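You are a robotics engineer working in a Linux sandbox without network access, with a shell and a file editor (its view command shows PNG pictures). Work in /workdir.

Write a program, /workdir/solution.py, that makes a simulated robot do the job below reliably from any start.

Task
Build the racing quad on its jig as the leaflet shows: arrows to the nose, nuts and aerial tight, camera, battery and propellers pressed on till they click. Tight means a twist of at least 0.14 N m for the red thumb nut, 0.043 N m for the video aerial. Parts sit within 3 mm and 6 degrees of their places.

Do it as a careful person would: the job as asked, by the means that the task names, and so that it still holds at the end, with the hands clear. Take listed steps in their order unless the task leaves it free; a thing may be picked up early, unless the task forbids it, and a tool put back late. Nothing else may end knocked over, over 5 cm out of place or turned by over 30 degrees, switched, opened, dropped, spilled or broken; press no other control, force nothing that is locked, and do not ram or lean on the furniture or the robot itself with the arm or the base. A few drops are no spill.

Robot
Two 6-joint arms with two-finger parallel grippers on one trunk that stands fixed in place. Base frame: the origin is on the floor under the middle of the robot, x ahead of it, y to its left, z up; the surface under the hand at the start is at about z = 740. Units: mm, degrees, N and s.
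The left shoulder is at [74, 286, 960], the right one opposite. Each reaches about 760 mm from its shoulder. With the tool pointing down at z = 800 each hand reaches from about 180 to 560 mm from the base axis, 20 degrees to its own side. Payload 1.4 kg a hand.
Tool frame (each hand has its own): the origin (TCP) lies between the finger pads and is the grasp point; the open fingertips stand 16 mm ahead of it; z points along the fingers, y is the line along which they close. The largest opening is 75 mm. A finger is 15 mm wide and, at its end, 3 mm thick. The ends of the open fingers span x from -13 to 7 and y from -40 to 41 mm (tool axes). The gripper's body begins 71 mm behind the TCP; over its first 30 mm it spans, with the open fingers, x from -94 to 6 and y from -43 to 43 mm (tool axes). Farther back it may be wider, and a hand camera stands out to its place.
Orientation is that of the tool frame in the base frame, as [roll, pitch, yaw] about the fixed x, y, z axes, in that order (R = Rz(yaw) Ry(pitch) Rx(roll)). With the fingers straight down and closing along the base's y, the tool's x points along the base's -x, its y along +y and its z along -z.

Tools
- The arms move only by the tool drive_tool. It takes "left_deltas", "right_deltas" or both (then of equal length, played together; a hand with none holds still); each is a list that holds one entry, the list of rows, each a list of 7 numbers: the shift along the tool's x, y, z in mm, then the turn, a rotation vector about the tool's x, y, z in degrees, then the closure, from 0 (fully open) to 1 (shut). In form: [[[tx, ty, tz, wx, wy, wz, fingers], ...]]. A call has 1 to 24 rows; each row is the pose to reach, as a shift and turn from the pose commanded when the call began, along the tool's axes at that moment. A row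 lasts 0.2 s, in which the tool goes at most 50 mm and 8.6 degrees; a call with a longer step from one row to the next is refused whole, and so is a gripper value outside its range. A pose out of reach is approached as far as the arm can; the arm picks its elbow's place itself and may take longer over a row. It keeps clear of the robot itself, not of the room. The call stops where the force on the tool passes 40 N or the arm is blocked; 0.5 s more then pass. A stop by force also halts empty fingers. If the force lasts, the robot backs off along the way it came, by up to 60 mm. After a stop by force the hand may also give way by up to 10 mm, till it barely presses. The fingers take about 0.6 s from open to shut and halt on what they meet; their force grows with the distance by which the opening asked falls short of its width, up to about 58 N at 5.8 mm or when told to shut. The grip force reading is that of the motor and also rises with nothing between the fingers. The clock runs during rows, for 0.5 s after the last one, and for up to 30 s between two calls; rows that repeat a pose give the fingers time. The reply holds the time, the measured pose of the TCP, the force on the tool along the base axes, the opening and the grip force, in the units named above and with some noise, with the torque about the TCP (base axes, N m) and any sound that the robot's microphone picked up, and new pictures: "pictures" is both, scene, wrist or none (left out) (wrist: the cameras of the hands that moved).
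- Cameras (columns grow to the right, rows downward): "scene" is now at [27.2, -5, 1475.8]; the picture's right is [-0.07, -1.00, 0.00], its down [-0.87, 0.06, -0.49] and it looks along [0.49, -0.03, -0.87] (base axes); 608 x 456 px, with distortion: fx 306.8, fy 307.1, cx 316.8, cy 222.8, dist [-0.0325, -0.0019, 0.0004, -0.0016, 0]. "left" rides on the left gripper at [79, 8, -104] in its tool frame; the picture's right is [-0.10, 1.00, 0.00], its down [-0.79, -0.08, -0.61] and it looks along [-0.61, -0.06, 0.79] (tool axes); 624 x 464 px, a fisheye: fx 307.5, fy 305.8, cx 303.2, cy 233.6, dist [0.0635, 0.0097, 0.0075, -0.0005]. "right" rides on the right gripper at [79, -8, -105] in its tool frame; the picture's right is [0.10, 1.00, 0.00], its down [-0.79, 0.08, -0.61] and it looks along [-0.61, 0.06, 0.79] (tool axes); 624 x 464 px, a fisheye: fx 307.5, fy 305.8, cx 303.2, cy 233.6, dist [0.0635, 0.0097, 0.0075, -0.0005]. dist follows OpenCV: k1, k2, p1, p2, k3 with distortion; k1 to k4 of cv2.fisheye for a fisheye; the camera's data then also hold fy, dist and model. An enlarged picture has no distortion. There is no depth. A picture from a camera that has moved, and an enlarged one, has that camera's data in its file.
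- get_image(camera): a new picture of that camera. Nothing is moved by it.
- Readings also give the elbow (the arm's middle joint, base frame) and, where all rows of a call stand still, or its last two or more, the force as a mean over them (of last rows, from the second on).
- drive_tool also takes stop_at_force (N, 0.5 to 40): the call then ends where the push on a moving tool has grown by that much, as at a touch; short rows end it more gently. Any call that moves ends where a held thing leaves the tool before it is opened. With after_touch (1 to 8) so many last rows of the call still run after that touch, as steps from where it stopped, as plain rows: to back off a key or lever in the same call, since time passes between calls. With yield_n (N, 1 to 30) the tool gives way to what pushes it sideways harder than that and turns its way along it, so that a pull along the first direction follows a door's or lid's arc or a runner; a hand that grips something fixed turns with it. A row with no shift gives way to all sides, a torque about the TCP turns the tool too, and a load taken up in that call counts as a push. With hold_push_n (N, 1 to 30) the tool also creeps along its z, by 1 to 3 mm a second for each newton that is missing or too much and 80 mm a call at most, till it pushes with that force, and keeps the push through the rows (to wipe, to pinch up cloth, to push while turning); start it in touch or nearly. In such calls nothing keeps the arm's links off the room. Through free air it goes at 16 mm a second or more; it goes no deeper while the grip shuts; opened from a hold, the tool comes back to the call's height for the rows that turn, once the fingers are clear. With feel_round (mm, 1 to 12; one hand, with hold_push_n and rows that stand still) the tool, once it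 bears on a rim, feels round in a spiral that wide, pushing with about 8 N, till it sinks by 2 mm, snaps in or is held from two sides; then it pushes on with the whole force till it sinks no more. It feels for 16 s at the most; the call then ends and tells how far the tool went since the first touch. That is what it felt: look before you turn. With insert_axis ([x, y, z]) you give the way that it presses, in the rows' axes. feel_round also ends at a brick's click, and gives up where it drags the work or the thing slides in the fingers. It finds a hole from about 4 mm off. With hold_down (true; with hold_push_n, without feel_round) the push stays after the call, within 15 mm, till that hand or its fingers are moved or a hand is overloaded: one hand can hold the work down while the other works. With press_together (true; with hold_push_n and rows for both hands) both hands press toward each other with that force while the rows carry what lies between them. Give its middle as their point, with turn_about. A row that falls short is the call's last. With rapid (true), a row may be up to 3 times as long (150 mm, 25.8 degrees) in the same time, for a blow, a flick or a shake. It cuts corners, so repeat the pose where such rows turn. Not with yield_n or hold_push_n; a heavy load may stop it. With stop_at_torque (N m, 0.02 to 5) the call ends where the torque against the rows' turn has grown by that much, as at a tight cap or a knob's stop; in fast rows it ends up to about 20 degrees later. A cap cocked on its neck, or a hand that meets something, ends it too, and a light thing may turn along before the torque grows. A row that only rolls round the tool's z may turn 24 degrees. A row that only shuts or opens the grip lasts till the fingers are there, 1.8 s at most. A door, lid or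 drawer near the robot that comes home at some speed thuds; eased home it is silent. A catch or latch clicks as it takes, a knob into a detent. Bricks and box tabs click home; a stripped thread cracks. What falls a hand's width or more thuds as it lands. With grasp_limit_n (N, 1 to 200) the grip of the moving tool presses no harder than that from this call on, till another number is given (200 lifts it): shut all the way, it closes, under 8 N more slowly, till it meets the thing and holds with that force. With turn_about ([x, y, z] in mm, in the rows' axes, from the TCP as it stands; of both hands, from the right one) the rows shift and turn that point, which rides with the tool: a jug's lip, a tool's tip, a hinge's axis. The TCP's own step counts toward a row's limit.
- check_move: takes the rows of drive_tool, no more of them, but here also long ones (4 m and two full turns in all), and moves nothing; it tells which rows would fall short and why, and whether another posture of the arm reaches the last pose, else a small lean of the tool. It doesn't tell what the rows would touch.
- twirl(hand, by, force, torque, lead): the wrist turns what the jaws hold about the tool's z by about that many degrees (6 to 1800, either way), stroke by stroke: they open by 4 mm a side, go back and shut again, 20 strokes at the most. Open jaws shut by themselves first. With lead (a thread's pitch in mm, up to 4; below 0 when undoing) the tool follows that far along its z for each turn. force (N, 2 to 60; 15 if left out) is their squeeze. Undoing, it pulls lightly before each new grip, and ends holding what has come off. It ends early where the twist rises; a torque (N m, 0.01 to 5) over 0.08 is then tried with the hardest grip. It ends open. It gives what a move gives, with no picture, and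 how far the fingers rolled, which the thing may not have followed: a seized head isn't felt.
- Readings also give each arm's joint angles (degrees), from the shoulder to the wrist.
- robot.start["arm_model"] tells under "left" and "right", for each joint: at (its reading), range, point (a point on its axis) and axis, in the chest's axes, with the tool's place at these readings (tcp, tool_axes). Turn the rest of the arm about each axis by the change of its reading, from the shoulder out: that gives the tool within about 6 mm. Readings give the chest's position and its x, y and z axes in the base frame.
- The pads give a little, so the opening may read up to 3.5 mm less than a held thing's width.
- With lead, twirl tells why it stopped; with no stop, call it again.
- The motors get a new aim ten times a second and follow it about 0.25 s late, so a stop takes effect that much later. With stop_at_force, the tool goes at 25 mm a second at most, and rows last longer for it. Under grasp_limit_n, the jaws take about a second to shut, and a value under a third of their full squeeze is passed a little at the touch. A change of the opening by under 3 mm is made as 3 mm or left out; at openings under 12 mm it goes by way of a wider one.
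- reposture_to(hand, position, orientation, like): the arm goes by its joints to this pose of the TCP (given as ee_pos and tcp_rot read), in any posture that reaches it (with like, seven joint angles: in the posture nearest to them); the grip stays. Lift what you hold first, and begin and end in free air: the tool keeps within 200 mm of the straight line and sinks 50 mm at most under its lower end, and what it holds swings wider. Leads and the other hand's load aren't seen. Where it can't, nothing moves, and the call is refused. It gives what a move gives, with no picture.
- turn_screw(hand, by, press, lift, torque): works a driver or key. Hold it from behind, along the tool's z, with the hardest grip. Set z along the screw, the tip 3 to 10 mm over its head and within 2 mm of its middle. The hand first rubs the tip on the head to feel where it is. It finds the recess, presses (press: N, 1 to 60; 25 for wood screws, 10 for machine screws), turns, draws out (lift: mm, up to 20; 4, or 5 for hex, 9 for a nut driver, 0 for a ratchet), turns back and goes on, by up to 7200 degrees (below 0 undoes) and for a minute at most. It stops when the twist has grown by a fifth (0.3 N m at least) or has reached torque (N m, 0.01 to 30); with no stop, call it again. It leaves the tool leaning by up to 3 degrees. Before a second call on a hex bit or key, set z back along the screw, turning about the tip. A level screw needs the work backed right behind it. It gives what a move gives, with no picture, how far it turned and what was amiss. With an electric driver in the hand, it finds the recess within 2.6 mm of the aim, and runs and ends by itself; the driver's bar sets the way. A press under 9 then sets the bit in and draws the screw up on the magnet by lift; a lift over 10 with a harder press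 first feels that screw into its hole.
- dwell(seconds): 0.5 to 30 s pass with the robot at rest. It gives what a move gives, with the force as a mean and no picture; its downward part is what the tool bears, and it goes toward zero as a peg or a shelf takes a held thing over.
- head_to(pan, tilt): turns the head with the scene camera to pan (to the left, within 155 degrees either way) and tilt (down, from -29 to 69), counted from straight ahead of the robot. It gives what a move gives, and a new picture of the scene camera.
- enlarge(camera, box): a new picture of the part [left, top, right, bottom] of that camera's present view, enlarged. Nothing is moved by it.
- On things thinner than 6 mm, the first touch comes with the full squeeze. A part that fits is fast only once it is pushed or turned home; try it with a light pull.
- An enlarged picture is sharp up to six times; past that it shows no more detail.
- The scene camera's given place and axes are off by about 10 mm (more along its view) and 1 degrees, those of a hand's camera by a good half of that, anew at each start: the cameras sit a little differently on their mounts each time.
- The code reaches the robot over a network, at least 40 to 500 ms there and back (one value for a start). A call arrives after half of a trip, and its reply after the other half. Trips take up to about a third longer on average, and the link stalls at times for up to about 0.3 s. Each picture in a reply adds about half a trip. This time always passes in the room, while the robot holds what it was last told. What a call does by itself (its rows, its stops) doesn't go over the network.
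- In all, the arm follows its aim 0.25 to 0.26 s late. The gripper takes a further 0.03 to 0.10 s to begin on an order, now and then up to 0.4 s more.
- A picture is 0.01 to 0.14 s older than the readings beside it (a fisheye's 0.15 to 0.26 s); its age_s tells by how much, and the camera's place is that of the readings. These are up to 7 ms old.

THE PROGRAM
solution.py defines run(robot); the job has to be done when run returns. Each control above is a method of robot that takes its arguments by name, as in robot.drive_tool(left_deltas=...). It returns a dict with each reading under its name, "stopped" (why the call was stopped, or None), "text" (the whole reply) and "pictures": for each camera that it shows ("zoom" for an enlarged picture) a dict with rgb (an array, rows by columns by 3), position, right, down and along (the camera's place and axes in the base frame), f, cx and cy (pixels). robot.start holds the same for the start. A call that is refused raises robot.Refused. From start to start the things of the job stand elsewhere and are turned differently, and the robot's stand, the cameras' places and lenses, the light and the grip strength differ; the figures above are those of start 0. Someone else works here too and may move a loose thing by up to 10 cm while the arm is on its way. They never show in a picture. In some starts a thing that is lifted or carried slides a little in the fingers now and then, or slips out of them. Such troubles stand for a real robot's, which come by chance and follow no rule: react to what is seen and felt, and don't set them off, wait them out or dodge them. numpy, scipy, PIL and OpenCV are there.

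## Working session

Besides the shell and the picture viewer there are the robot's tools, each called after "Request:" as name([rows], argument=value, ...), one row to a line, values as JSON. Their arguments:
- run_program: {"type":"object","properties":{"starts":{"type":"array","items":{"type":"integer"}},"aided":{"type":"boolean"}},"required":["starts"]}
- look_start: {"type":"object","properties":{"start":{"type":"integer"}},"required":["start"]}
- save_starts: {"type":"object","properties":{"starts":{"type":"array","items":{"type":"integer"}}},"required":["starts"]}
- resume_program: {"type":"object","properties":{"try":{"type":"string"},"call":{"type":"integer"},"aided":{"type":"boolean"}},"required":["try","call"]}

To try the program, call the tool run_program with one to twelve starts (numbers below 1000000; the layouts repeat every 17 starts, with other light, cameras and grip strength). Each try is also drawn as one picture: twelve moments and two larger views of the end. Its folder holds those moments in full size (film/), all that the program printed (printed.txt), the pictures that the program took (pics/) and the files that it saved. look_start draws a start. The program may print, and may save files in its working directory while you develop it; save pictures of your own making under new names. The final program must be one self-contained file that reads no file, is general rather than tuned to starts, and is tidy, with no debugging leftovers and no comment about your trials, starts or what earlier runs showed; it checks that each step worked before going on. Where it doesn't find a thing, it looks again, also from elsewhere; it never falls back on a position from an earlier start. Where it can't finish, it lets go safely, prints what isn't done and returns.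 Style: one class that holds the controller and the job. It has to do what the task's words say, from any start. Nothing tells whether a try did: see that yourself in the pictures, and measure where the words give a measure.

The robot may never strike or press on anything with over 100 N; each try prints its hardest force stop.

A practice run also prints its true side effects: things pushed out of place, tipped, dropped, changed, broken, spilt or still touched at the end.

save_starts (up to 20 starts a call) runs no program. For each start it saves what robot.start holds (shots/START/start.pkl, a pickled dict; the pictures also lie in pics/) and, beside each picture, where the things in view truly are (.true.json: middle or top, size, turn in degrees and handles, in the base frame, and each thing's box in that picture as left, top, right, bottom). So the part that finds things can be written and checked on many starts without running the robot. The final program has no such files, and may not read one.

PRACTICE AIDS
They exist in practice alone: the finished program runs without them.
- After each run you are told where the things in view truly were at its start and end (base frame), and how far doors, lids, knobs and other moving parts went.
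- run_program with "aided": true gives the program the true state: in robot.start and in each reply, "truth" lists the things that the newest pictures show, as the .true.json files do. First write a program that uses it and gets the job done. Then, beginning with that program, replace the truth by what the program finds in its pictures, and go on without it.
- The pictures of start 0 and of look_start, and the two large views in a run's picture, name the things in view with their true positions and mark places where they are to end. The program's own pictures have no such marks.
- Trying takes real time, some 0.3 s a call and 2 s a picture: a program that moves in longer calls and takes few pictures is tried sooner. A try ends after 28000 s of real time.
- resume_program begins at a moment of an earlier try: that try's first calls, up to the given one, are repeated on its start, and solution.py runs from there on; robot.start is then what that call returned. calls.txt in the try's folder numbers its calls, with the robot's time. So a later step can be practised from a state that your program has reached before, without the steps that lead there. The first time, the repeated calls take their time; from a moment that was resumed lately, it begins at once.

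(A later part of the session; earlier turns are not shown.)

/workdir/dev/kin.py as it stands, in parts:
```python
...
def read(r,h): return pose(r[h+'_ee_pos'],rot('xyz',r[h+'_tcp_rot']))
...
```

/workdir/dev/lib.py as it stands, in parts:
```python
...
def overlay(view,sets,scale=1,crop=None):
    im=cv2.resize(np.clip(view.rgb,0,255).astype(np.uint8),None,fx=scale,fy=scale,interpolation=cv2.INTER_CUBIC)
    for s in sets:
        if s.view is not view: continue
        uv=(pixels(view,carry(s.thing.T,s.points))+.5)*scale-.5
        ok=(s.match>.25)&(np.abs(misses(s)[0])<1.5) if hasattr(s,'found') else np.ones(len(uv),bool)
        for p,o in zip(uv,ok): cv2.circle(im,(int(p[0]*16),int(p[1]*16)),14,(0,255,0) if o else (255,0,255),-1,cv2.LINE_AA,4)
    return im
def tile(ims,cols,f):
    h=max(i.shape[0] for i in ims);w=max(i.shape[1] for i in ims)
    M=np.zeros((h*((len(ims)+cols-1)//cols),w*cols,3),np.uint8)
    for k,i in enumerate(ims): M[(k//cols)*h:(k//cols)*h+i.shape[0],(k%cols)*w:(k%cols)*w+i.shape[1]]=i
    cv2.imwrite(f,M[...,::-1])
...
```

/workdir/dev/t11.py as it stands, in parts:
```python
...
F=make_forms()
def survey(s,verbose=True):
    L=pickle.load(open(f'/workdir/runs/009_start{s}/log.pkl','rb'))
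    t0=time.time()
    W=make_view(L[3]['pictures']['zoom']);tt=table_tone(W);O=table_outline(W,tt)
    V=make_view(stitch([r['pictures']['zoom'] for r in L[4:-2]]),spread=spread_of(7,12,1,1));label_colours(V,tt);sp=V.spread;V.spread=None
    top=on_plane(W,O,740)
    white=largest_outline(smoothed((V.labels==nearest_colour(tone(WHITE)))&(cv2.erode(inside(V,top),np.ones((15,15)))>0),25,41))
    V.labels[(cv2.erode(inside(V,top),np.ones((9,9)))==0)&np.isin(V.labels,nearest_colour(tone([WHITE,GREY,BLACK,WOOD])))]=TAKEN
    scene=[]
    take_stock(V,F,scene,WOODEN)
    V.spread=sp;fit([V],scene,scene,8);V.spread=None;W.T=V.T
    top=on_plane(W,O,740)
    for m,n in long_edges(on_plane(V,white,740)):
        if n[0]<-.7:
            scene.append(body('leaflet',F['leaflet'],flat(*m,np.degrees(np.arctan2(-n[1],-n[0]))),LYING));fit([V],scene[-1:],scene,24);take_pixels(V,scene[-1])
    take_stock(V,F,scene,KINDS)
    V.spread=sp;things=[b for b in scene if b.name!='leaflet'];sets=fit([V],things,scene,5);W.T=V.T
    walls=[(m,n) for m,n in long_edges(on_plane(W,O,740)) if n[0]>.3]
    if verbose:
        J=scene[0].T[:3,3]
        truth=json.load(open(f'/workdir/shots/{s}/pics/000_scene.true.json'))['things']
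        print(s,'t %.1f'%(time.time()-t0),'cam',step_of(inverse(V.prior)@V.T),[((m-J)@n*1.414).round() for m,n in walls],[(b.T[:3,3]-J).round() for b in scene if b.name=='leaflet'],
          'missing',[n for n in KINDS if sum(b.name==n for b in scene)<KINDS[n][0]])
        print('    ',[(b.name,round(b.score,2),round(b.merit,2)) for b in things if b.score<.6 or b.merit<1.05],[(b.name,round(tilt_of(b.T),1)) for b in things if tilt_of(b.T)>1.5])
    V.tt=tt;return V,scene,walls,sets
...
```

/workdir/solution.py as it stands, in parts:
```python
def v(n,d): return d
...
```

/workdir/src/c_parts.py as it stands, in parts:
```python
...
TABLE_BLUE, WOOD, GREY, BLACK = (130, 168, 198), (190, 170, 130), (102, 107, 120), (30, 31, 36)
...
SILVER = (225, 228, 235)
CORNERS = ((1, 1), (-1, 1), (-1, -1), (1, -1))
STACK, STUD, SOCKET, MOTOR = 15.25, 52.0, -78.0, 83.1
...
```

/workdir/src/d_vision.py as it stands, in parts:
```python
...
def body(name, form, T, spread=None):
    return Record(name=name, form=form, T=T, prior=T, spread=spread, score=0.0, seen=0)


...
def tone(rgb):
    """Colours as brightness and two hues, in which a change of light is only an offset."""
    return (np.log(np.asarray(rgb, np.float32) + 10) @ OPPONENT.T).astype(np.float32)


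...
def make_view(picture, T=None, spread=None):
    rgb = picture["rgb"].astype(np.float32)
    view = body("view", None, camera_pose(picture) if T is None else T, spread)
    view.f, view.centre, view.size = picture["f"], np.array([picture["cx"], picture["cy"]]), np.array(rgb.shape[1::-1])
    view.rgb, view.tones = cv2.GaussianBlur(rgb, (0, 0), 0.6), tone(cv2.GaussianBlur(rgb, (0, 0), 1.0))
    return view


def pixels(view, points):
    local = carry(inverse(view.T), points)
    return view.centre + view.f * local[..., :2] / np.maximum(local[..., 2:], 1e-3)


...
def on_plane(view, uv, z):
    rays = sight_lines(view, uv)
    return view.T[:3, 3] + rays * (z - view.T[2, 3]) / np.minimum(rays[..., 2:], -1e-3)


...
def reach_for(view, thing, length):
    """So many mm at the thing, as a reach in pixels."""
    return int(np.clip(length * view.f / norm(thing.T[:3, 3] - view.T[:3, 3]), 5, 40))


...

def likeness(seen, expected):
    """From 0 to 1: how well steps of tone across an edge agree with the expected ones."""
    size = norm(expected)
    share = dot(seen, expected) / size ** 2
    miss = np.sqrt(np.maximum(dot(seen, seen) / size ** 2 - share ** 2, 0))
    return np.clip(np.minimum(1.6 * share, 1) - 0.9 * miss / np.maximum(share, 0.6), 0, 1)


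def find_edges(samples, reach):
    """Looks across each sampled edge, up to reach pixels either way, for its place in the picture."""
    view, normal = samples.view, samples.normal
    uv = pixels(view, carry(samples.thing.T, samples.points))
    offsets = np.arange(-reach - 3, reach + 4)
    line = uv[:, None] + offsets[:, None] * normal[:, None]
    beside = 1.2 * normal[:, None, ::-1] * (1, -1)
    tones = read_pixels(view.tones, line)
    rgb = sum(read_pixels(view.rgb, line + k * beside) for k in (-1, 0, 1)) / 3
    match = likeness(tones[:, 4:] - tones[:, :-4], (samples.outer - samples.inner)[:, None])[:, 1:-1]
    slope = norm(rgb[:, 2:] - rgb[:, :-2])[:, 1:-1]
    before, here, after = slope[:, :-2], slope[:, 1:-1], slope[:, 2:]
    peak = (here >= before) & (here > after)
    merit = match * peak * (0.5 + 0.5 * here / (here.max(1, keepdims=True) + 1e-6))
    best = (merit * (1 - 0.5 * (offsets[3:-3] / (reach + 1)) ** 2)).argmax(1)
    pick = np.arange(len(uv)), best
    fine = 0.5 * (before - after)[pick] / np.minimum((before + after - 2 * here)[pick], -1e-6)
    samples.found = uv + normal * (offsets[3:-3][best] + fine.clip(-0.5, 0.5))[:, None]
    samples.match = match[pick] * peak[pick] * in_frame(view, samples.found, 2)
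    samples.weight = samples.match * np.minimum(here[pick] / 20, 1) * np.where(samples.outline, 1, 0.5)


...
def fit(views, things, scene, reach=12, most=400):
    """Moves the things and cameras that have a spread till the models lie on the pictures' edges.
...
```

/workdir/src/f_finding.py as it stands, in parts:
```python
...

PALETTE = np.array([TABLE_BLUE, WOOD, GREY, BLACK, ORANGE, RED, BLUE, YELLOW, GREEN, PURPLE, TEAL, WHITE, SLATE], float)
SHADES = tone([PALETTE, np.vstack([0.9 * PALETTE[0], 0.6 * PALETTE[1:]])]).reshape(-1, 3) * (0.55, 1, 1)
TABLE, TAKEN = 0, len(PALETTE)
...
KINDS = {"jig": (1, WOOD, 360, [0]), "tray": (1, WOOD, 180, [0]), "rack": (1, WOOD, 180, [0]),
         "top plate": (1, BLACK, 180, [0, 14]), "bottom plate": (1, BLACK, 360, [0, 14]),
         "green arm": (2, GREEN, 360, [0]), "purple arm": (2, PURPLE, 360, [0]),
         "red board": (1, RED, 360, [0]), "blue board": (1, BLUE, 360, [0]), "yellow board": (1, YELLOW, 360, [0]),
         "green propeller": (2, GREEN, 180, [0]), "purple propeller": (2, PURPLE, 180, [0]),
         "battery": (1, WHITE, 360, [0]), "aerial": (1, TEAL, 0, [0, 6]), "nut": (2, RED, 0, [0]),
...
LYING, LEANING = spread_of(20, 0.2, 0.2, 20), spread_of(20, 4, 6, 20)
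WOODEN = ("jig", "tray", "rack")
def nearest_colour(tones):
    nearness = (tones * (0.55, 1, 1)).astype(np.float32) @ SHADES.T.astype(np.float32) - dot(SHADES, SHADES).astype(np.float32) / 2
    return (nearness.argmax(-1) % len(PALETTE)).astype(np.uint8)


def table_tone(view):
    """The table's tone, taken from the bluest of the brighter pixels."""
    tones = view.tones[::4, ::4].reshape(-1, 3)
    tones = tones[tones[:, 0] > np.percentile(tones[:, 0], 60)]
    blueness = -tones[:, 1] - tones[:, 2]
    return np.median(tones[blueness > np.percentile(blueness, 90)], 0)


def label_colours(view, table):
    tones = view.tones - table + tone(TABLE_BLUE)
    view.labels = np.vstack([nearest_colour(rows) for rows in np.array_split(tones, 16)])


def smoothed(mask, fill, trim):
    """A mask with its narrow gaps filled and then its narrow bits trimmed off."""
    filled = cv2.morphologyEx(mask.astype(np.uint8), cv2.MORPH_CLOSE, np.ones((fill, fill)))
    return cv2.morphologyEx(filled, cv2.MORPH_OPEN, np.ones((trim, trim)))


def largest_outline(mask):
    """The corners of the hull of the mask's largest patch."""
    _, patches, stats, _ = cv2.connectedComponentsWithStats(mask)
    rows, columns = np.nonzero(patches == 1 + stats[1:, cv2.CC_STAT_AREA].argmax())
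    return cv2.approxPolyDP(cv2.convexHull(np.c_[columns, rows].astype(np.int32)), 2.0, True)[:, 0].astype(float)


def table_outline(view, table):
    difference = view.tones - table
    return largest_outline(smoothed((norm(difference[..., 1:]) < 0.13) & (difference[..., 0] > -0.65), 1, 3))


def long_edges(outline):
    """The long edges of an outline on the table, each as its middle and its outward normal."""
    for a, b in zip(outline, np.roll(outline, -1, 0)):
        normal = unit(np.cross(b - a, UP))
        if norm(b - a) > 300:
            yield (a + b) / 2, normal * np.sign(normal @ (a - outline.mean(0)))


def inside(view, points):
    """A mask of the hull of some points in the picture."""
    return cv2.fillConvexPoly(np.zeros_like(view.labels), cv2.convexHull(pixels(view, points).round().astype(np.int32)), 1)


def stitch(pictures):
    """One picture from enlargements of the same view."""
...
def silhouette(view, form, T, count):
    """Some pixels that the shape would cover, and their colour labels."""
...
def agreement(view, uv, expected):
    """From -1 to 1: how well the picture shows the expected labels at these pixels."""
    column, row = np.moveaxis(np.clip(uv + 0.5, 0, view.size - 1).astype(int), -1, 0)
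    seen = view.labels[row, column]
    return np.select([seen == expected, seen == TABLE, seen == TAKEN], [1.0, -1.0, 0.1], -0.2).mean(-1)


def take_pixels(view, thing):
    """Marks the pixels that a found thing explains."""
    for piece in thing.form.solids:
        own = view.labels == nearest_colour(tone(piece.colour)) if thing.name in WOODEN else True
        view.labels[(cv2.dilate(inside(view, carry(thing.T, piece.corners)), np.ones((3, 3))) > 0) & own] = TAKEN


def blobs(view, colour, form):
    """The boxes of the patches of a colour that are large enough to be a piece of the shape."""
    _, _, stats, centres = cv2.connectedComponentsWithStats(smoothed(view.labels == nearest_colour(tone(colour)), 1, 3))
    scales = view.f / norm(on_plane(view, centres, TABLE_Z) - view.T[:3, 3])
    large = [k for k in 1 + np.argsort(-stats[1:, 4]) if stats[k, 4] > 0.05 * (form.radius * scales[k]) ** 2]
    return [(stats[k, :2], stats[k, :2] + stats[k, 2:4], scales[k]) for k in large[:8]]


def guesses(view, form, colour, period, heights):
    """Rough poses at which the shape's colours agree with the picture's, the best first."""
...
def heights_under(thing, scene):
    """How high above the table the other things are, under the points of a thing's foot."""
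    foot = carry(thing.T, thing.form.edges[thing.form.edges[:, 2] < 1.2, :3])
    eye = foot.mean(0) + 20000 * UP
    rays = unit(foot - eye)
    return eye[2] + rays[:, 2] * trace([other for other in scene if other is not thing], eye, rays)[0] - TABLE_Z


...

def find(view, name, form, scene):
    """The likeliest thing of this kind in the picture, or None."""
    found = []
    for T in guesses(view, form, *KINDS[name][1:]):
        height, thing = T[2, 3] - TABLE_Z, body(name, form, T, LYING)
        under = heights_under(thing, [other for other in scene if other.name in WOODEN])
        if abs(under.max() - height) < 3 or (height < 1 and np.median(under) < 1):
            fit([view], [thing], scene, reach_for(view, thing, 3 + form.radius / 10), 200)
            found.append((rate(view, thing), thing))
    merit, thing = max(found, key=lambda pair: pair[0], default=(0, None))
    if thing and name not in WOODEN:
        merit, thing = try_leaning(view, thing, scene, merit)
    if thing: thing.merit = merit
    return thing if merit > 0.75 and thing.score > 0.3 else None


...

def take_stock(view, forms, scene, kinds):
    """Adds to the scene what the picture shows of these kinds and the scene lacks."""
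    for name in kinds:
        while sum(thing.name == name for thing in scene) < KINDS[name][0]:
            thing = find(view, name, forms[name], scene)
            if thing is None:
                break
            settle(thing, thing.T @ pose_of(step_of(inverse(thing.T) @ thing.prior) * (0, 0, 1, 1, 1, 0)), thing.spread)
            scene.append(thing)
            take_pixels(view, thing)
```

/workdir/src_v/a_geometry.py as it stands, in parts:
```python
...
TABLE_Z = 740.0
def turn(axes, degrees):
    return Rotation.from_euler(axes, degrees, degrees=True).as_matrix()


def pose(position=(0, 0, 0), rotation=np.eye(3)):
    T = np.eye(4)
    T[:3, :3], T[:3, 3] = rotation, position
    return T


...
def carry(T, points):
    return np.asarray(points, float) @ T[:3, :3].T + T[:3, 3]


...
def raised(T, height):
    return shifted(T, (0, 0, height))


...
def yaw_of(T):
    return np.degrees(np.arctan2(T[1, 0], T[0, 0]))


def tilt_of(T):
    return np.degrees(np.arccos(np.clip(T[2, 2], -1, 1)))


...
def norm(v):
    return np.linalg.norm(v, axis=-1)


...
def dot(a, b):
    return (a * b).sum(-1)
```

```bash
cd /workdir; python - <<'E'
s=open('/workdir/src/c_parts.py').read()
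a=s.index('TABLE_BLUE, WOOD');b=s.index('CORNERS = (')
s=s[:a]+'''TABLE_BLUE, WOOD, GREY, BLACK = (130, 168, 198), (182, 170, 136), (104, 111, 123), (28, 30, 33)
ORANGE, RED, BLUE, YELLOW = (190, 96, 40), (150, 30, 30), (30, 72, 155), (170, 138, 30)
GREEN, PURPLE, TEAL, BRASS = (48, 127, 58), (86, 45, 148), (26, 125, 132), (180, 128, 30)
WHITE, SILVER, STEEL, DARK_STEEL = (195, 202, 207), (225, 228, 235), (172, 180, 192), (75, 80, 88)
SLATE = (88, 112, 142)
'''+s[b:]
open('/workdir/src/c_parts.py','w').write(s)
s=open('/workdir/src/f_finding.py').read()
a=s.index('def find(');b=s.index('def take_stock')
s=s[:a]+'''def leaning_poses(view, thing):
    """Poses that look much like the thing's, but with one side raised."""
    middle = carry(thing.prior, thing.form.middle)
    for lean in (0, 0), (10, 0), (-10, 0), (0, 7), (0, -7):
        raised_middle = on_plane(view, pixels(view, middle), middle[2] + thing.form.radius / 12)
        yield pose(raised_middle, thing.prior[:3, :3] @ turn("xy", lean)) @ pose(-thing.form.middle)


def find(view, name, form, scene):
    """The likeliest thing of this kind in the picture, or None."""
    def rated(T, spread):
        thing = body(name, form, T, spread)
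        fit([view], [thing], scene, reach_for(view, thing, 3 + form.radius / 10), 200)
        thing.merit = thing.score + agreement(view, *silhouette(view, form, thing.T, 600)) - 0.12 * (spread is LEANING)
        return thing

    found = []
    for T in guesses(view, form, *KINDS[name][1:]):
        height, under = T[2, 3] - TABLE_Z, heights_under(body(name, form, T), [b for b in scene if b.name in WOODEN])
        if abs(under.max() - height) < 3 or (height < 1 and np.median(under) < 1):
            found.append(rated(T, LYING))
    best = max(found, key=lambda thing: thing.merit, default=None)
    if best and best.score < 0.6 and name not in WOODEN:
        best = max([best] + [rated(T, LEANING) for T in leaning_poses(view, best)], key=lambda thing: thing.merit)
    return best if best and best.merit > 0.75 and best.score > 0.3 else None


'''+s[b:]
s=s.replace("np.select([seen == expected, seen == TABLE, seen == TAKEN], [1.0, -1.0, 0.1], -0.2)","np.select([seen == expected, seen == TABLE, seen == TAKEN], [1.0, -1.0, 0.1], 0.0)")
open('/workdir/src/f_finding.py','w').write(s)
E
python dev/t11.py 0 1 2 3 4 5 6 7 9 10 11 12 13 14 15 2>&1 | sed 's/np.float64//g; s/array//g; s/cam \[[^]]*\]//; s/[()]//g'
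```

```text
0 t 6.8  [504.0, 359.0, 502.0] [] missing ['camera', 'sleeve']
     [] []
1 t 6.8  [503.0, 362.0, 508.0] [] missing ['blue board', 'camera', 'sleeve']
     ['bottom plate', 0.18, 1.29] []
2 t 6.8  [501.0, 306.0, 505.0] [] missing ['camera', 'sleeve']
     ['tray', 0.63, 0.91] []
3 t 6.9  [499.0, 290.0, 505.0] [] missing ['camera', 'sleeve']
     ['tray', 0.59, 0.84] []
4 t 7.1  [506.0, 356.0, 509.0] [[152.,  44.,  -0.]] missing ['camera', 'sleeve']
     ['tray', 0.62, 0.83, 'green arm', 0.52, 1.11, 'sleeve', 0.42, 1.06] []
5 t 6.7  [508.0, 303.0, 503.0] [] missing ['camera', 'sleeve']
     ['green arm', 0.57, 1.25] ['bottom plate', 13.9]
6 t 7.2  [506.0, 353.0, 495.0] [] missing ['camera', 'sleeve']
     ['sleeve', 0.45, 1.19] ['bottom plate', 7.4]
7 t 6.7  [506.0, 306.0, 508.0] [] missing ['camera', 'sleeve']
     ['tray', 0.57, 1.13, 'green propeller', 0.5, 1.4] []
9 t 7.3  [506.0, 357.0, 502.0] [] missing ['camera', 'sleeve']
     ['tray', 0.61, 0.79, 'yellow board', 0.58, 1.18] []
10 t 6.8  [509.0, 358.0, 505.0] [[152.,  45.,   0.]] missing ['camera', 'sleeve']
     ['green propeller', 0.57, 1.56] ['bottom plate', 2.8]
11 t 7.2  [503.0, 349.0, 504.0] [] missing ['camera', 'sleeve']
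     ['tray', 0.47, 0.84] []
12 t 6.5  [499.0, 303.0, 506.0] [] missing ['camera', 'sleeve']
     ['tray', 0.64, 0.88] []
13 t 7.6  [507.0, 362.0, 504.0] [] missing ['camera', 'sleeve']
     ['bottom plate', 0.14, 1.31, 'green propeller', 0.55, 1.49, 'nut', 0.46, 1.1] ['bottom plate', 4.1]
14 t 8.1  [501.0, 354.0, 507.0] [] missing ['camera', 'sleeve']
     ['tray', 0.55, 1.13] ['bottom plate', 6.3]
15 t 7.5  [509.0, 301.0, 503.0] [] missing ['camera', 'sleeve']
     ['tray', 0.62, 0.92, 'sleeve', 0.4, 1.12] []
```

```bash
cd /workdir; python - <<'E'
s=open('/workdir/src/f_finding.py').read()
s=s.replace('''def largest_outline(mask):
    """The corners of the hull of the mask's largest patch."""
    _, patches, stats, _ = cv2.connectedComponentsWithStats(mask)
    rows, columns = np.nonzero(patches == 1 + stats[1:, cv2.CC_STAT_AREA].argmax())
    return cv2.approxPolyDP(cv2.convexHull(np.c_[columns, rows].astype(np.int32)), 2.0, True)[:, 0].astype(float)
''','''def outlines(mask, trim):
    """The corners of the hulls of the mask's patches, once their narrow bits are trimmed off; the largest first."""
    contours = cv2.findContours(trimmed(mask, trim), cv2.RETR_EXTERNAL, cv2.CHAIN_APPROX_SIMPLE)[0]
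    return [cv2.approxPolyDP(cv2.convexHull(contour), 2.0, True)[:, 0].astype(float)
            for contour in sorted(contours, key=cv2.contourArea, reverse=True)]
''')
a=s.index('def smoothed');b=s.index('def outlines')
s=s[:a]+'''def trimmed(mask, width):
    return cv2.morphologyEx(mask.astype(np.uint8), cv2.MORPH_OPEN, np.ones((width, width)))


'''+s[b:]
s=s.replace("largest_outline(smoothed((norm(difference[..., 1:]) < 0.13) & (difference[..., 0] > -0.65), 1, 3))","outlines((norm(difference[..., 1:]) < 0.13) & (difference[..., 0] > -0.65), 3)[0]")
s=s.replace("smoothed(view.labels == nearest_colour(tone(colour)), 1, 3)","trimmed(view.labels == nearest_colour(tone(colour)), 3)")
open('/workdir/src/f_finding.py','w').write(s)
s=open('/workdir/dev/t11.py').read()
s=s.replace("largest_outline(smoothed((V.labels==nearest_colour(tone(WHITE)))&(cv2.erode(inside(V,top),np.ones((15,15)))>0),25,41))","min(outlines(~np.isin(V.labels,[0,12])&(inside(V,top)>0),45),key=lambda o:o[:,1].mean())")
s=s.replace("    take_stock(V,F,scene,KINDS)\n","    V.l0=V.labels.copy();take_stock(V,F,scene,KINDS)\n")
open('/workdir/dev/t11.py','w').write(s)
E
cat > dev/t13.py <<'E'
exec(open('/workdir/dev/t11.py').read().split("if __name__")[0])
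ims=[]
for s in (1,13):
    V,scene,walls,sets=survey(s);V.spread=None
    V.labels=V.l0;sc=[b for b in scene if b.name in WOODEN]
    for b in scene:
        if b.name=='top plate':take_pixels(V,b)
    g=guesses(V,F['bottom plate'],*KINDS['bottom plate'][1:])
    b0=body('b',F['bottom plate'],g[0],LYING)
    for T in leaning_poses(V,b0):
        b=body('b',b0.form,T,LEANING);o=[]
        for k in range(3):
            S=fit([V],[b],sc,17,200);o+=[b.score,tilt_of(b.T),b.T[2,3]]
        print(np.array(o))
        u=pixels(V,b.T[:3,3]).astype(int);ims.append(overlay(V,S)[u[1]-130:u[1]+130,u[0]-150:u[0]+150])
tile(ims,5,'/workdir/v/a.png')
E
python dev/t13.py | sed 's/np.float64//g; s/array//g; s/cam \[[^]]*\]//; s/[()]//g'
```

```text
1 t 6.0  [503.0, 362.0, 497.0] [] missing ['blue board', 'camera', 'sleeve']
     ['bottom plate', 0.18, 1.29] []
[  0.63   5.95 748.     0.57   5.95 748.77   0.6    5.9  748.64]
[  0.51   5.12 746.8    0.5    5.43 746.62   0.53   5.1  746.98]
[  0.57   6.03 748.71   0.57   6.05 748.92   0.57   6.05 748.92]
[  0.57   5.91 748.48   0.56   5.92 748.48   0.56   5.92 748.48]
[  0.57   5.73 748.39   0.61   5.81 748.39   0.61   5.81 748.38]
13 t 6.4  [507.0, 362.0, 504.0] [] missing ['camera', 'sleeve']
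     ['bottom plate', 0.14, 1.31, 'green propeller', 0.55, 1.49, 'nut', 0.46, 1.1] ['bottom plate', 4.1]
[  0.62   6.4  748.2    0.59   6.42 748.19   0.66   6.52 748.75]
[  0.65   6.51 748.6    0.59   6.66 748.43   0.6    6.66 748.45]
[  0.54   6.54 747.82   0.6    6.43 748.34   0.59   6.57 748.18]
[  0.6    6.43 748.36   0.6    6.37 748.79   0.6    6.42 748.75]
[  0.66   6.76 748.65   0.61   6.43 748.47   0.62   6.47 748.56]
```

```bash
cd /workdir; sed -i '/settle(thing, thing.T @ pose_of(step_of/d' src/f_finding.py
cat > dev/t13.py <<'E'
exec(open('/workdir/dev/lib.py').read())
ims=[]
for s in (1,13):
    L=pickle.load(open(f'/workdir/runs/009_start{s}/log.pkl','rb'))
    W=make_view(L[3]['pictures']['zoom']);tt=table_tone(W);O=table_outline(W,tt)
    V=make_view(stitch([r['pictures']['zoom'] for r in L[4:-2]]));label_colours(V,tt);top=on_plane(W,O,740)
    m=~np.isin(V.labels,[0,12])&(inside(V,top)>0)
    for o in outlines(m,45): print(on_plane(V,o,740)[:,:2].round().tolist())
    ims.append(np.vstack([PALETTE,[255,0,255]]).astype('u1')[V.labels][:330,500:1700]);ims.append(np.dstack([m*255,trimmed(m,45)*255,0*m]).astype('u1')[:330,500:1700])
tile(ims,1,'/workdir/v/a.png')
E
python dev/t13.py
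```

```text
[[616.0, 142.0], [615.0, -50.0], [597.0, -51.0], [422.0, -50.0], [423.0, 139.0], [462.0, 143.0]]
[[491.0, -266.0], [373.0, -267.0], [341.0, -261.0], [341.0, -125.0], [449.0, -125.0], [492.0, -128.0], [499.0, -180.0], [499.0, -220.0]]
[[733.0, 98.0], [673.0, 94.0], [676.0, 259.0], [700.0, 266.0], [753.0, 273.0], [770.0, 238.0], [771.0, 127.0]]
[[777.0, -182.0], [726.0, -177.0], [690.0, -170.0], [671.0, -136.0], [672.0, -19.0], [775.0, -17.0]]
[[721.0, -13.0], [672.0, -12.0], [673.0, 88.0], [720.0, 94.0], [773.0, 96.0], [774.0, 21.0], [755.0, 5.0]]
[[588.0, -87.0], [433.0, -88.0], [396.0, -86.0], [395.0, 103.0], [447.0, 106.0], [580.0, 106.0], [589.0, 104.0]]
[[467.0, -302.0], [347.0, -304.0], [315.0, -297.0], [315.0, -163.0], [431.0, -161.0], [467.0, -165.0], [472.0, -217.0], [472.0, -263.0]]
[[747.0, -221.0], [695.0, -215.0], [645.0, -201.0], [645.0, 52.0], [747.0, 57.0]]
[[704.0, 59.0], [645.0, 58.0], [645.0, 220.0], [694.0, 234.0], [748.0, 241.0], [747.0, 88.0]]
```

```bash
cd /workdir; python - <<'E'
s=open('/workdir/src/f_finding.py').read()
a=s.index('def table_outline');b=s.index('def long_edges')
s=s[:a]+'''def shows_table(view, table):
    difference = view.tones - table
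    return (norm(difference[..., 1:]) < 0.13) & (difference[..., 0] > -0.65)


'''+s[b:]
open('/workdir/src/f_finding.py','w').write(s)
s=open('/workdir/dev/t11.py').read()
s=s.replace("table_outline(W,tt)","outlines(shows_table(W,tt),3)[0]").replace("~np.isin(V.labels,[0,12])&","(trimmed(shows_table(V,tt),15)==0)&")
open('/workdir/dev/t11.py','w').write(s)
E
python dev/t11.py 0 1 2 3 4 5 6 7 9 10 11 12 13 14 15 2>&1 | sed 's/np.float64//g; s/array//g; s/cam \[[^]]*\]//; s/[()]//g'
```

```text
0 t 6.3  [504.0, 359.0, 502.0] [[152.,   8.,   0.]] missing ['sleeve']
     [] ['camera', 9.6]
1 t 6.8  [503.0, 362.0, 497.0] [[153.,   7.,   0.]] missing ['sleeve']
     ['blue board', 0.66, 0.86, 'sleeve', 0.44, 1.07] ['bottom plate', 5.8]
2 t 6.6  [501.0, 306.0, 505.0] [[153.,  -5.,   0.]] missing ['camera', 'sleeve']
     ['tray', 0.64, 0.91] []
3 t 6.0  [498.0, 290.0, 505.0] [[139.,  36.,   0.]] missing ['camera', 'sleeve']
     ['tray', 0.58, 0.84, 'sleeve', 0.35, 0.95] []
4 t 6.5  [506.0, 356.0, 509.0] [[152.,  -6.,   0.]] missing ['sleeve']
     ['tray', 0.62, 0.83, 'green arm', 0.53, 1.11, 'sleeve', 0.42, 1.06] []
5 t 6.1  [508.0, 303.0, 503.0] [[153.,  18.,   0.]] missing ['camera']
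     ['green arm', 0.57, 1.27, 'sleeve', 0.42, 1.06, 'sleeve', 0.33, 1.0] ['bottom plate', 13.9]
6 t 6.2  [505.0, 353.0, 503.0] [[152.,   8.,   0.]] missing ['camera']
     ['sleeve', 0.45, 1.18, 'sleeve', 0.41, 1.09] ['bottom plate', 7.4]
7 t 5.6  [506.0, 306.0, 508.0] [] missing ['camera', 'sleeve']
     ['tray', 0.57, 1.13, 'green propeller', 0.5, 1.4] []
9 t 6.2  [506.0, 357.0, 502.0] [[152.,  -9.,   0.]] missing ['camera', 'sleeve']
     ['tray', 0.6, 0.79, 'yellow board', 0.59, 1.18] []
10 t 5.7  [509.0, 358.0, 506.0] [[153.,  12.,   0.]] missing ['camera', 'sleeve']
     ['green propeller', 0.57, 1.56, 'sleeve', 0.36, 0.99] ['bottom plate', 2.9]
11 t 6.5  [503.0, 349.0, 504.0] [[151.,   9.,   0.]] missing ['camera']
     ['tray', 0.47, 0.84, 'sleeve', 0.38, 1.13, 'sleeve', 0.4, 1.11] []
12 t 5.8  [499.0, 303.0, 506.0] [[151.,  -6.,   0.]] missing ['sleeve']
     ['tray', 0.65, 0.88] []
13 t 5.9  [507.0, 362.0, 504.0] [[153.,   5.,   0.]] missing ['nut', 'sleeve']
     ['green propeller', 0.55, 1.49, 'camera', 0.59, 1.23, 'sleeve', 0.41, 0.93] ['bottom plate', 6.6]
14 t 6.3  [502.0, 354.0, 507.0] [[152.,   8.,   0.]] missing ['sleeve']
     ['tray', 0.57, 1.13, 'camera', 0.42, 1.11, 'sleeve', 0.48, 1.0] ['bottom plate', 6.2]
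15 t 6.2  [509.0, 301.0, 503.0] [[152.,  24.,   0.]] missing []
     ['tray', 0.62, 0.92, 'camera', 0.36, 1.19, 'sleeve', 0.4, 1.12, 'sleeve', 0.36, 1.08] []
```

```bash
cd /workdir; cat > dev/t13.py <<'E'
exec(open('/workdir/dev/t11.py').read().split("if __name__")[0])
ims=[]
for s in (0,2,3,5,7,9):
    V,scene,walls,sets=survey(s,False);J=scene[0].T[:3,3]
    o=overlay(V,sets);l=np.vstack([PALETTE,[255,0,255]]).astype('u1')[V.l0]
    for off in ((110,300,0),(115,-200,0)):
        u=pixels(V,J+off).astype(int)
        if s==0 and off[1]>0 or s==7 and off[1]>0: u=pixels(V,J+(-120,80,0) if s==0 else J+(0,130,0)).astype(int)
        for im in (o,l): ims.append(cv2.resize(im[max(0,u[1]-90):u[1]+70,u[0]-140:u[0]+140],None,fx=1.5,fy=1.5))
tile(ims,4,'/workdir/v/a.png')
E
python dev/t13.py
```

```text
(no output)
```

View /workdir/v/a.png

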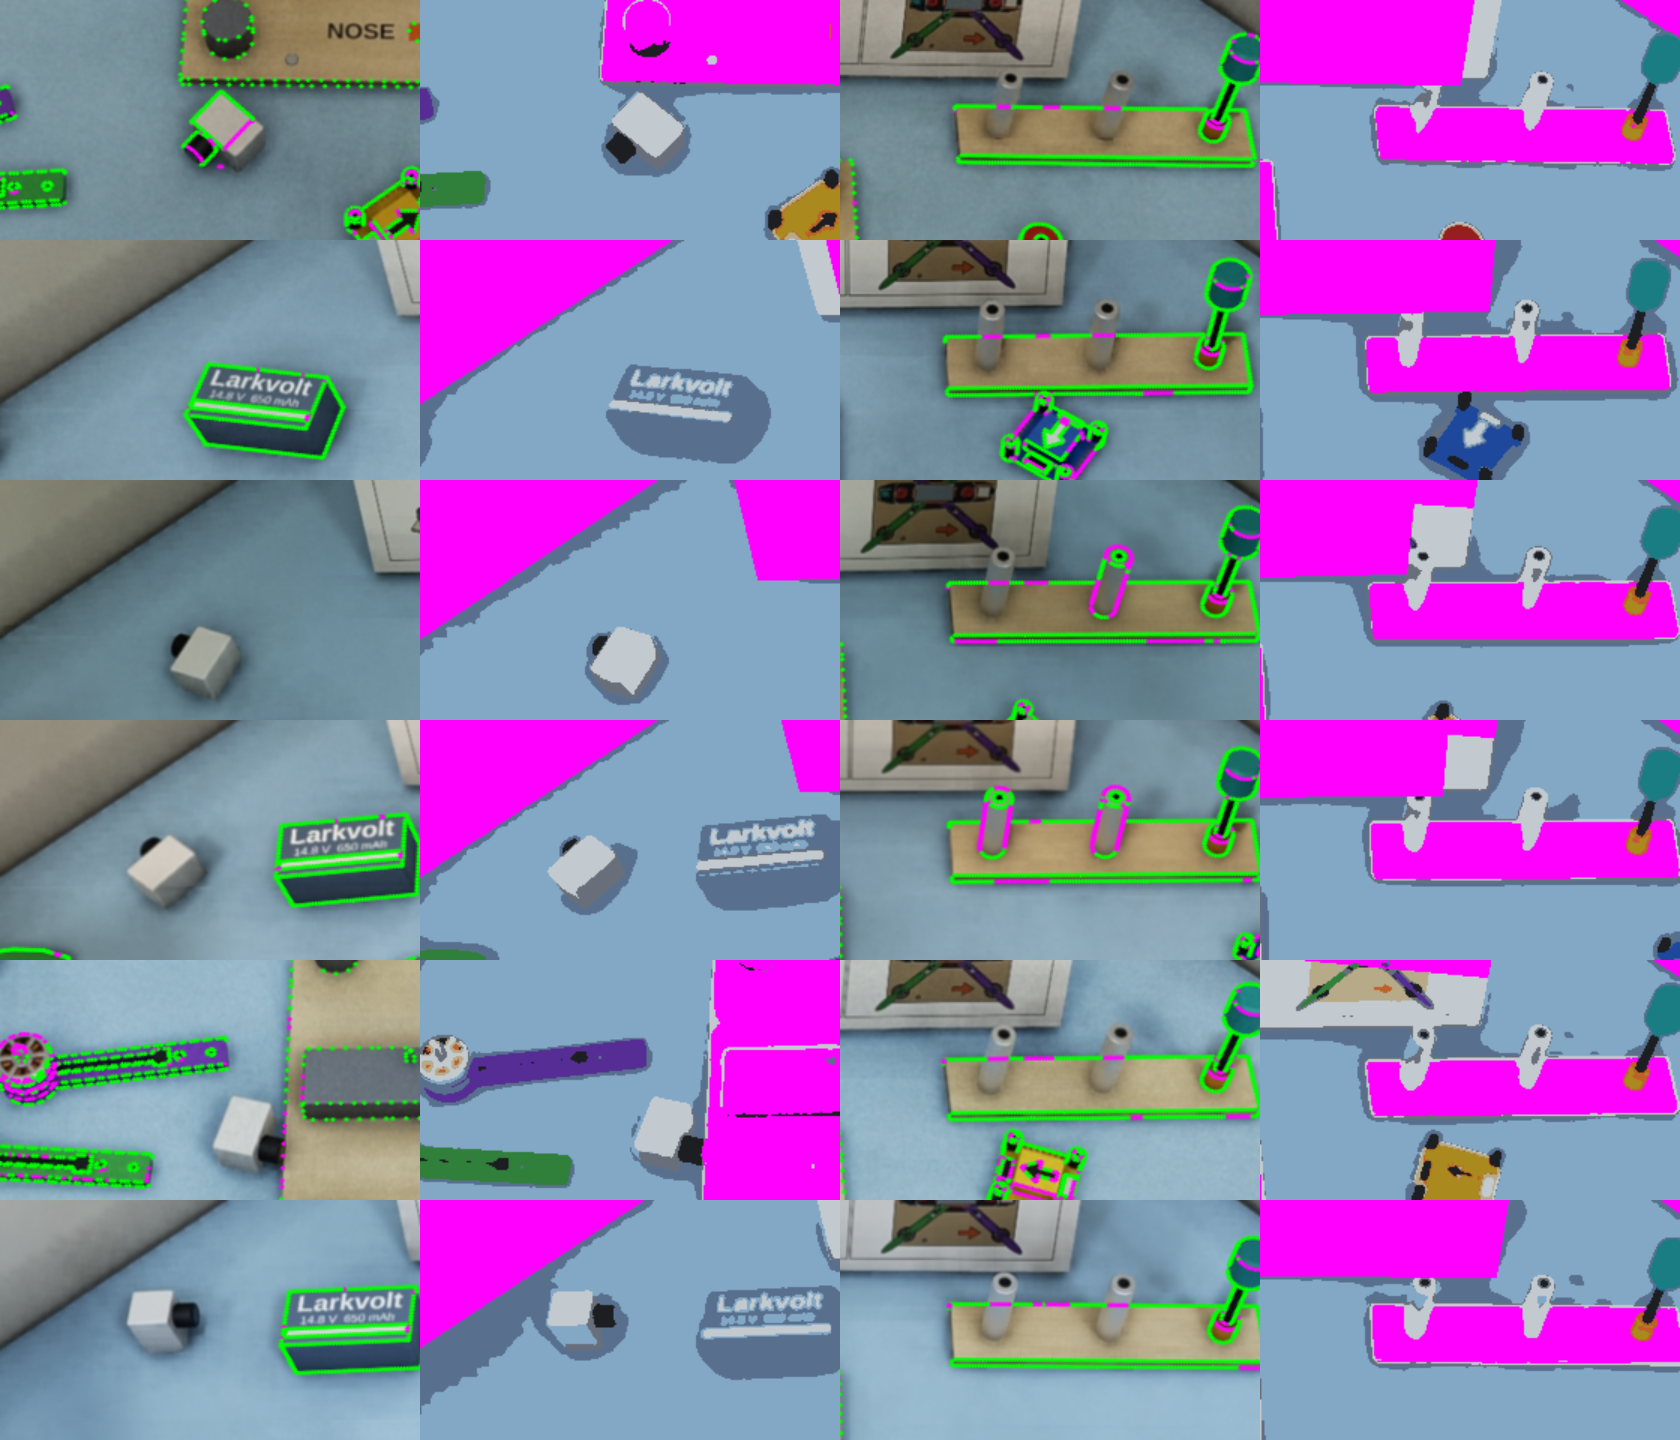

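```bash
cd /workdir; python - <<'E'
s=open('/workdir/src/d_vision.py').read()
a=s.index('def likeness(');b=s.index('def find_edges')
s=s[:a]+'''def likeness(seen, expected):
    """From 0 to 1: how well steps of tone across an edge agree with the expected ones; shading may add to these."""
    shading = np.clip(seen[..., :1] - expected[..., :1], -v('sh',0.35), v('sh',0.35))
    expected = expected + shading * np.float32([1, 0, 0])
    square = np.maximum(dot(expected, expected), v('sq',0.04))
    share = dot(seen, expected) / square
    miss = np.sqrt(np.maximum(dot(seen, seen) / square - share ** 2, 0))
    return np.clip(np.minimum(1.6 * share, 1) - 0.9 * miss / np.maximum(share, 0.6), 0, 1)


'''+s[b:]
open('/workdir/src/d_vision.py','w').write(s)
s=open('/workdir/dev/t11.py').read()
s=s.replace("trimmed(shows_table(V,tt),15)","trimmed(shows_table(V,tt),5)").replace("fit([V],scene[-1:],scene,24)","fit([V],scene[-1:],scene,40)")
open('/workdir/dev/t11.py','w').write(s)
E
python dev/t11.py 0 1 2 3 4 5 6 7 9 10 11 12 13 14 15 2>&1 | sed 's/np.float64//g; s/array//g; s/cam \[[^]]*\]//; s/[()]//g'
```

```text
0 t 6.4  [504.0, 358.0, 503.0] [[154.,  -8.,   0.]] missing ['sleeve']
     ['camera', 0.54, 1.26] []
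1 t 6.6  [501.0, 361.0, 498.0] [[153.,  -7.,   0.]] missing []
     ['blue board', 0.74, 0.94, 'sleeve', 0.32, 1.32] ['bottom plate', 5.6, 'sleeve', 5.3]
2 t 6.5  [501.0, 306.0, 506.0] [[155.,  12.,   0.]] missing []
     ['tray', 0.7, 1.0, 'camera', 0.48, 1.0] ['camera', 7.5]
3 t 6.6  [498.0, 290.0, 505.0] [[141.,  18.,   0.]] missing []
     ['tray', 0.68, 0.92, 'camera', 0.54, 1.23, 'sleeve', 0.47, 1.16] ['sleeve', 6.3]
4 t 6.8  [505.0, 356.0, 509.0] [[155.,  -4.,  -0.]] missing []
     ['tray', 0.67, 0.85] []
5 t 6.2  [507.0, 303.0, 504.0] [[153.,  23.,   0.]] missing []
     ['camera', 0.27, 1.03] ['bottom plate', 13.7]
6 t 6.7  [505.0, 353.0, 503.0] [[154.,   8.,   0.]] missing ['camera']
     [] ['bottom plate', 7.3]
7 t 6.7  [507.0, 306.0, 508.0] [] missing ['sleeve']
     ['tray', 0.59, 1.15, 'green propeller', 0.5, 1.45, 'camera', 0.47, 1.19] ['camera', 7.9]
9 t 7.5  [506.0, 358.0, 504.0] [[154.,  -8.,   0.]] missing []
     ['tray', 0.77, 0.98, 'yellow board', 0.58, 1.18, 'camera', 0.52, 1.04] ['camera', 9.0]
10 t 6.5  [507.0, 358.0, 507.0] [[154.,  -2.,  -0.]] missing []
     ['camera', 0.45, 0.99, 'sleeve', 0.5, 1.2] ['bottom plate', 2.9, 'camera', 10.8, 'sleeve', 7.1]
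11 t 6.7  [503.0, 349.0, 504.0] [[154.,  10.,   0.]] missing ['camera']
     ['tray', 0.52, 0.97] []
12 t 6.3  [498.0, 304.0, 507.0] [[154.,  -5.,  -0.]] missing []
     ['tray', 0.76, 1.04] []
13 t 6.2  [508.0, 362.0, 504.0] [[153.,  -6.,   0.]] missing ['nut']
     ['sleeve', 0.33, 1.27] ['bottom plate', 6.6, 'sleeve', 7.4]
14 t 7.2  [502.0, 354.0, 507.0] [[156.,  -8.,   0.]] missing []
     ['camera', 0.48, 1.16, 'sleeve', 0.36, 1.17] ['bottom plate', 6.2, 'sleeve', 2.5]
15 t 6.3  [509.0, 301.0, 503.0] [[155.,   6.,   0.]] missing []
     ['tray', 0.71, 0.95, 'camera', 0.35, 0.95] []
```

```bash
cd /workdir; cat > dev/t13.py <<'E'
exec(open('/workdir/dev/t11.py').read().split("if __name__")[0])
ims=[];ims2=[]
for s in (0,2,3,5,7,9,10,15):
    V,scene,walls,sets=survey(s,False);J=scene[0].T[:3,3]
    c=[b for b in scene if b.name=='camera'][0];print(s,c.T[:3,3],yaw_of(c.T))
    u=pixels(V,carry(c.T,c.form.middle)).astype(int)
    o=overlay(V,sets,3);ims.append(o[3*u[1]-105:3*u[1]+105,3*u[0]-105:3*u[0]+105])
    o=overlay(V,[],3);ims2.append(o[3*u[1]-105:3*u[1]+105,3*u[0]-105:3*u[0]+105])
tile(ims+ims2,8,'/workdir/v/a.png')
E
python dev/t13.py
```

```text
0 [356.33  70.28 740.  ] 138.5678402014523
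2 [614.54 -90.95 742.64] -6.908918062019922
3 [518.31 318.48 740.  ] 69.47756279900459
5 [ 585.15 -120.63  740.  ] -97.41244022454642
7 [619.52 210.53 742.25] 15.355762771584097
9 [587.26 256.15 742.52] 18.64586840560482
10 [718.53 267.31 742.15] 106.63854830094547
15 [634.82 -69.91 740.  ] 87.55956669982426
```

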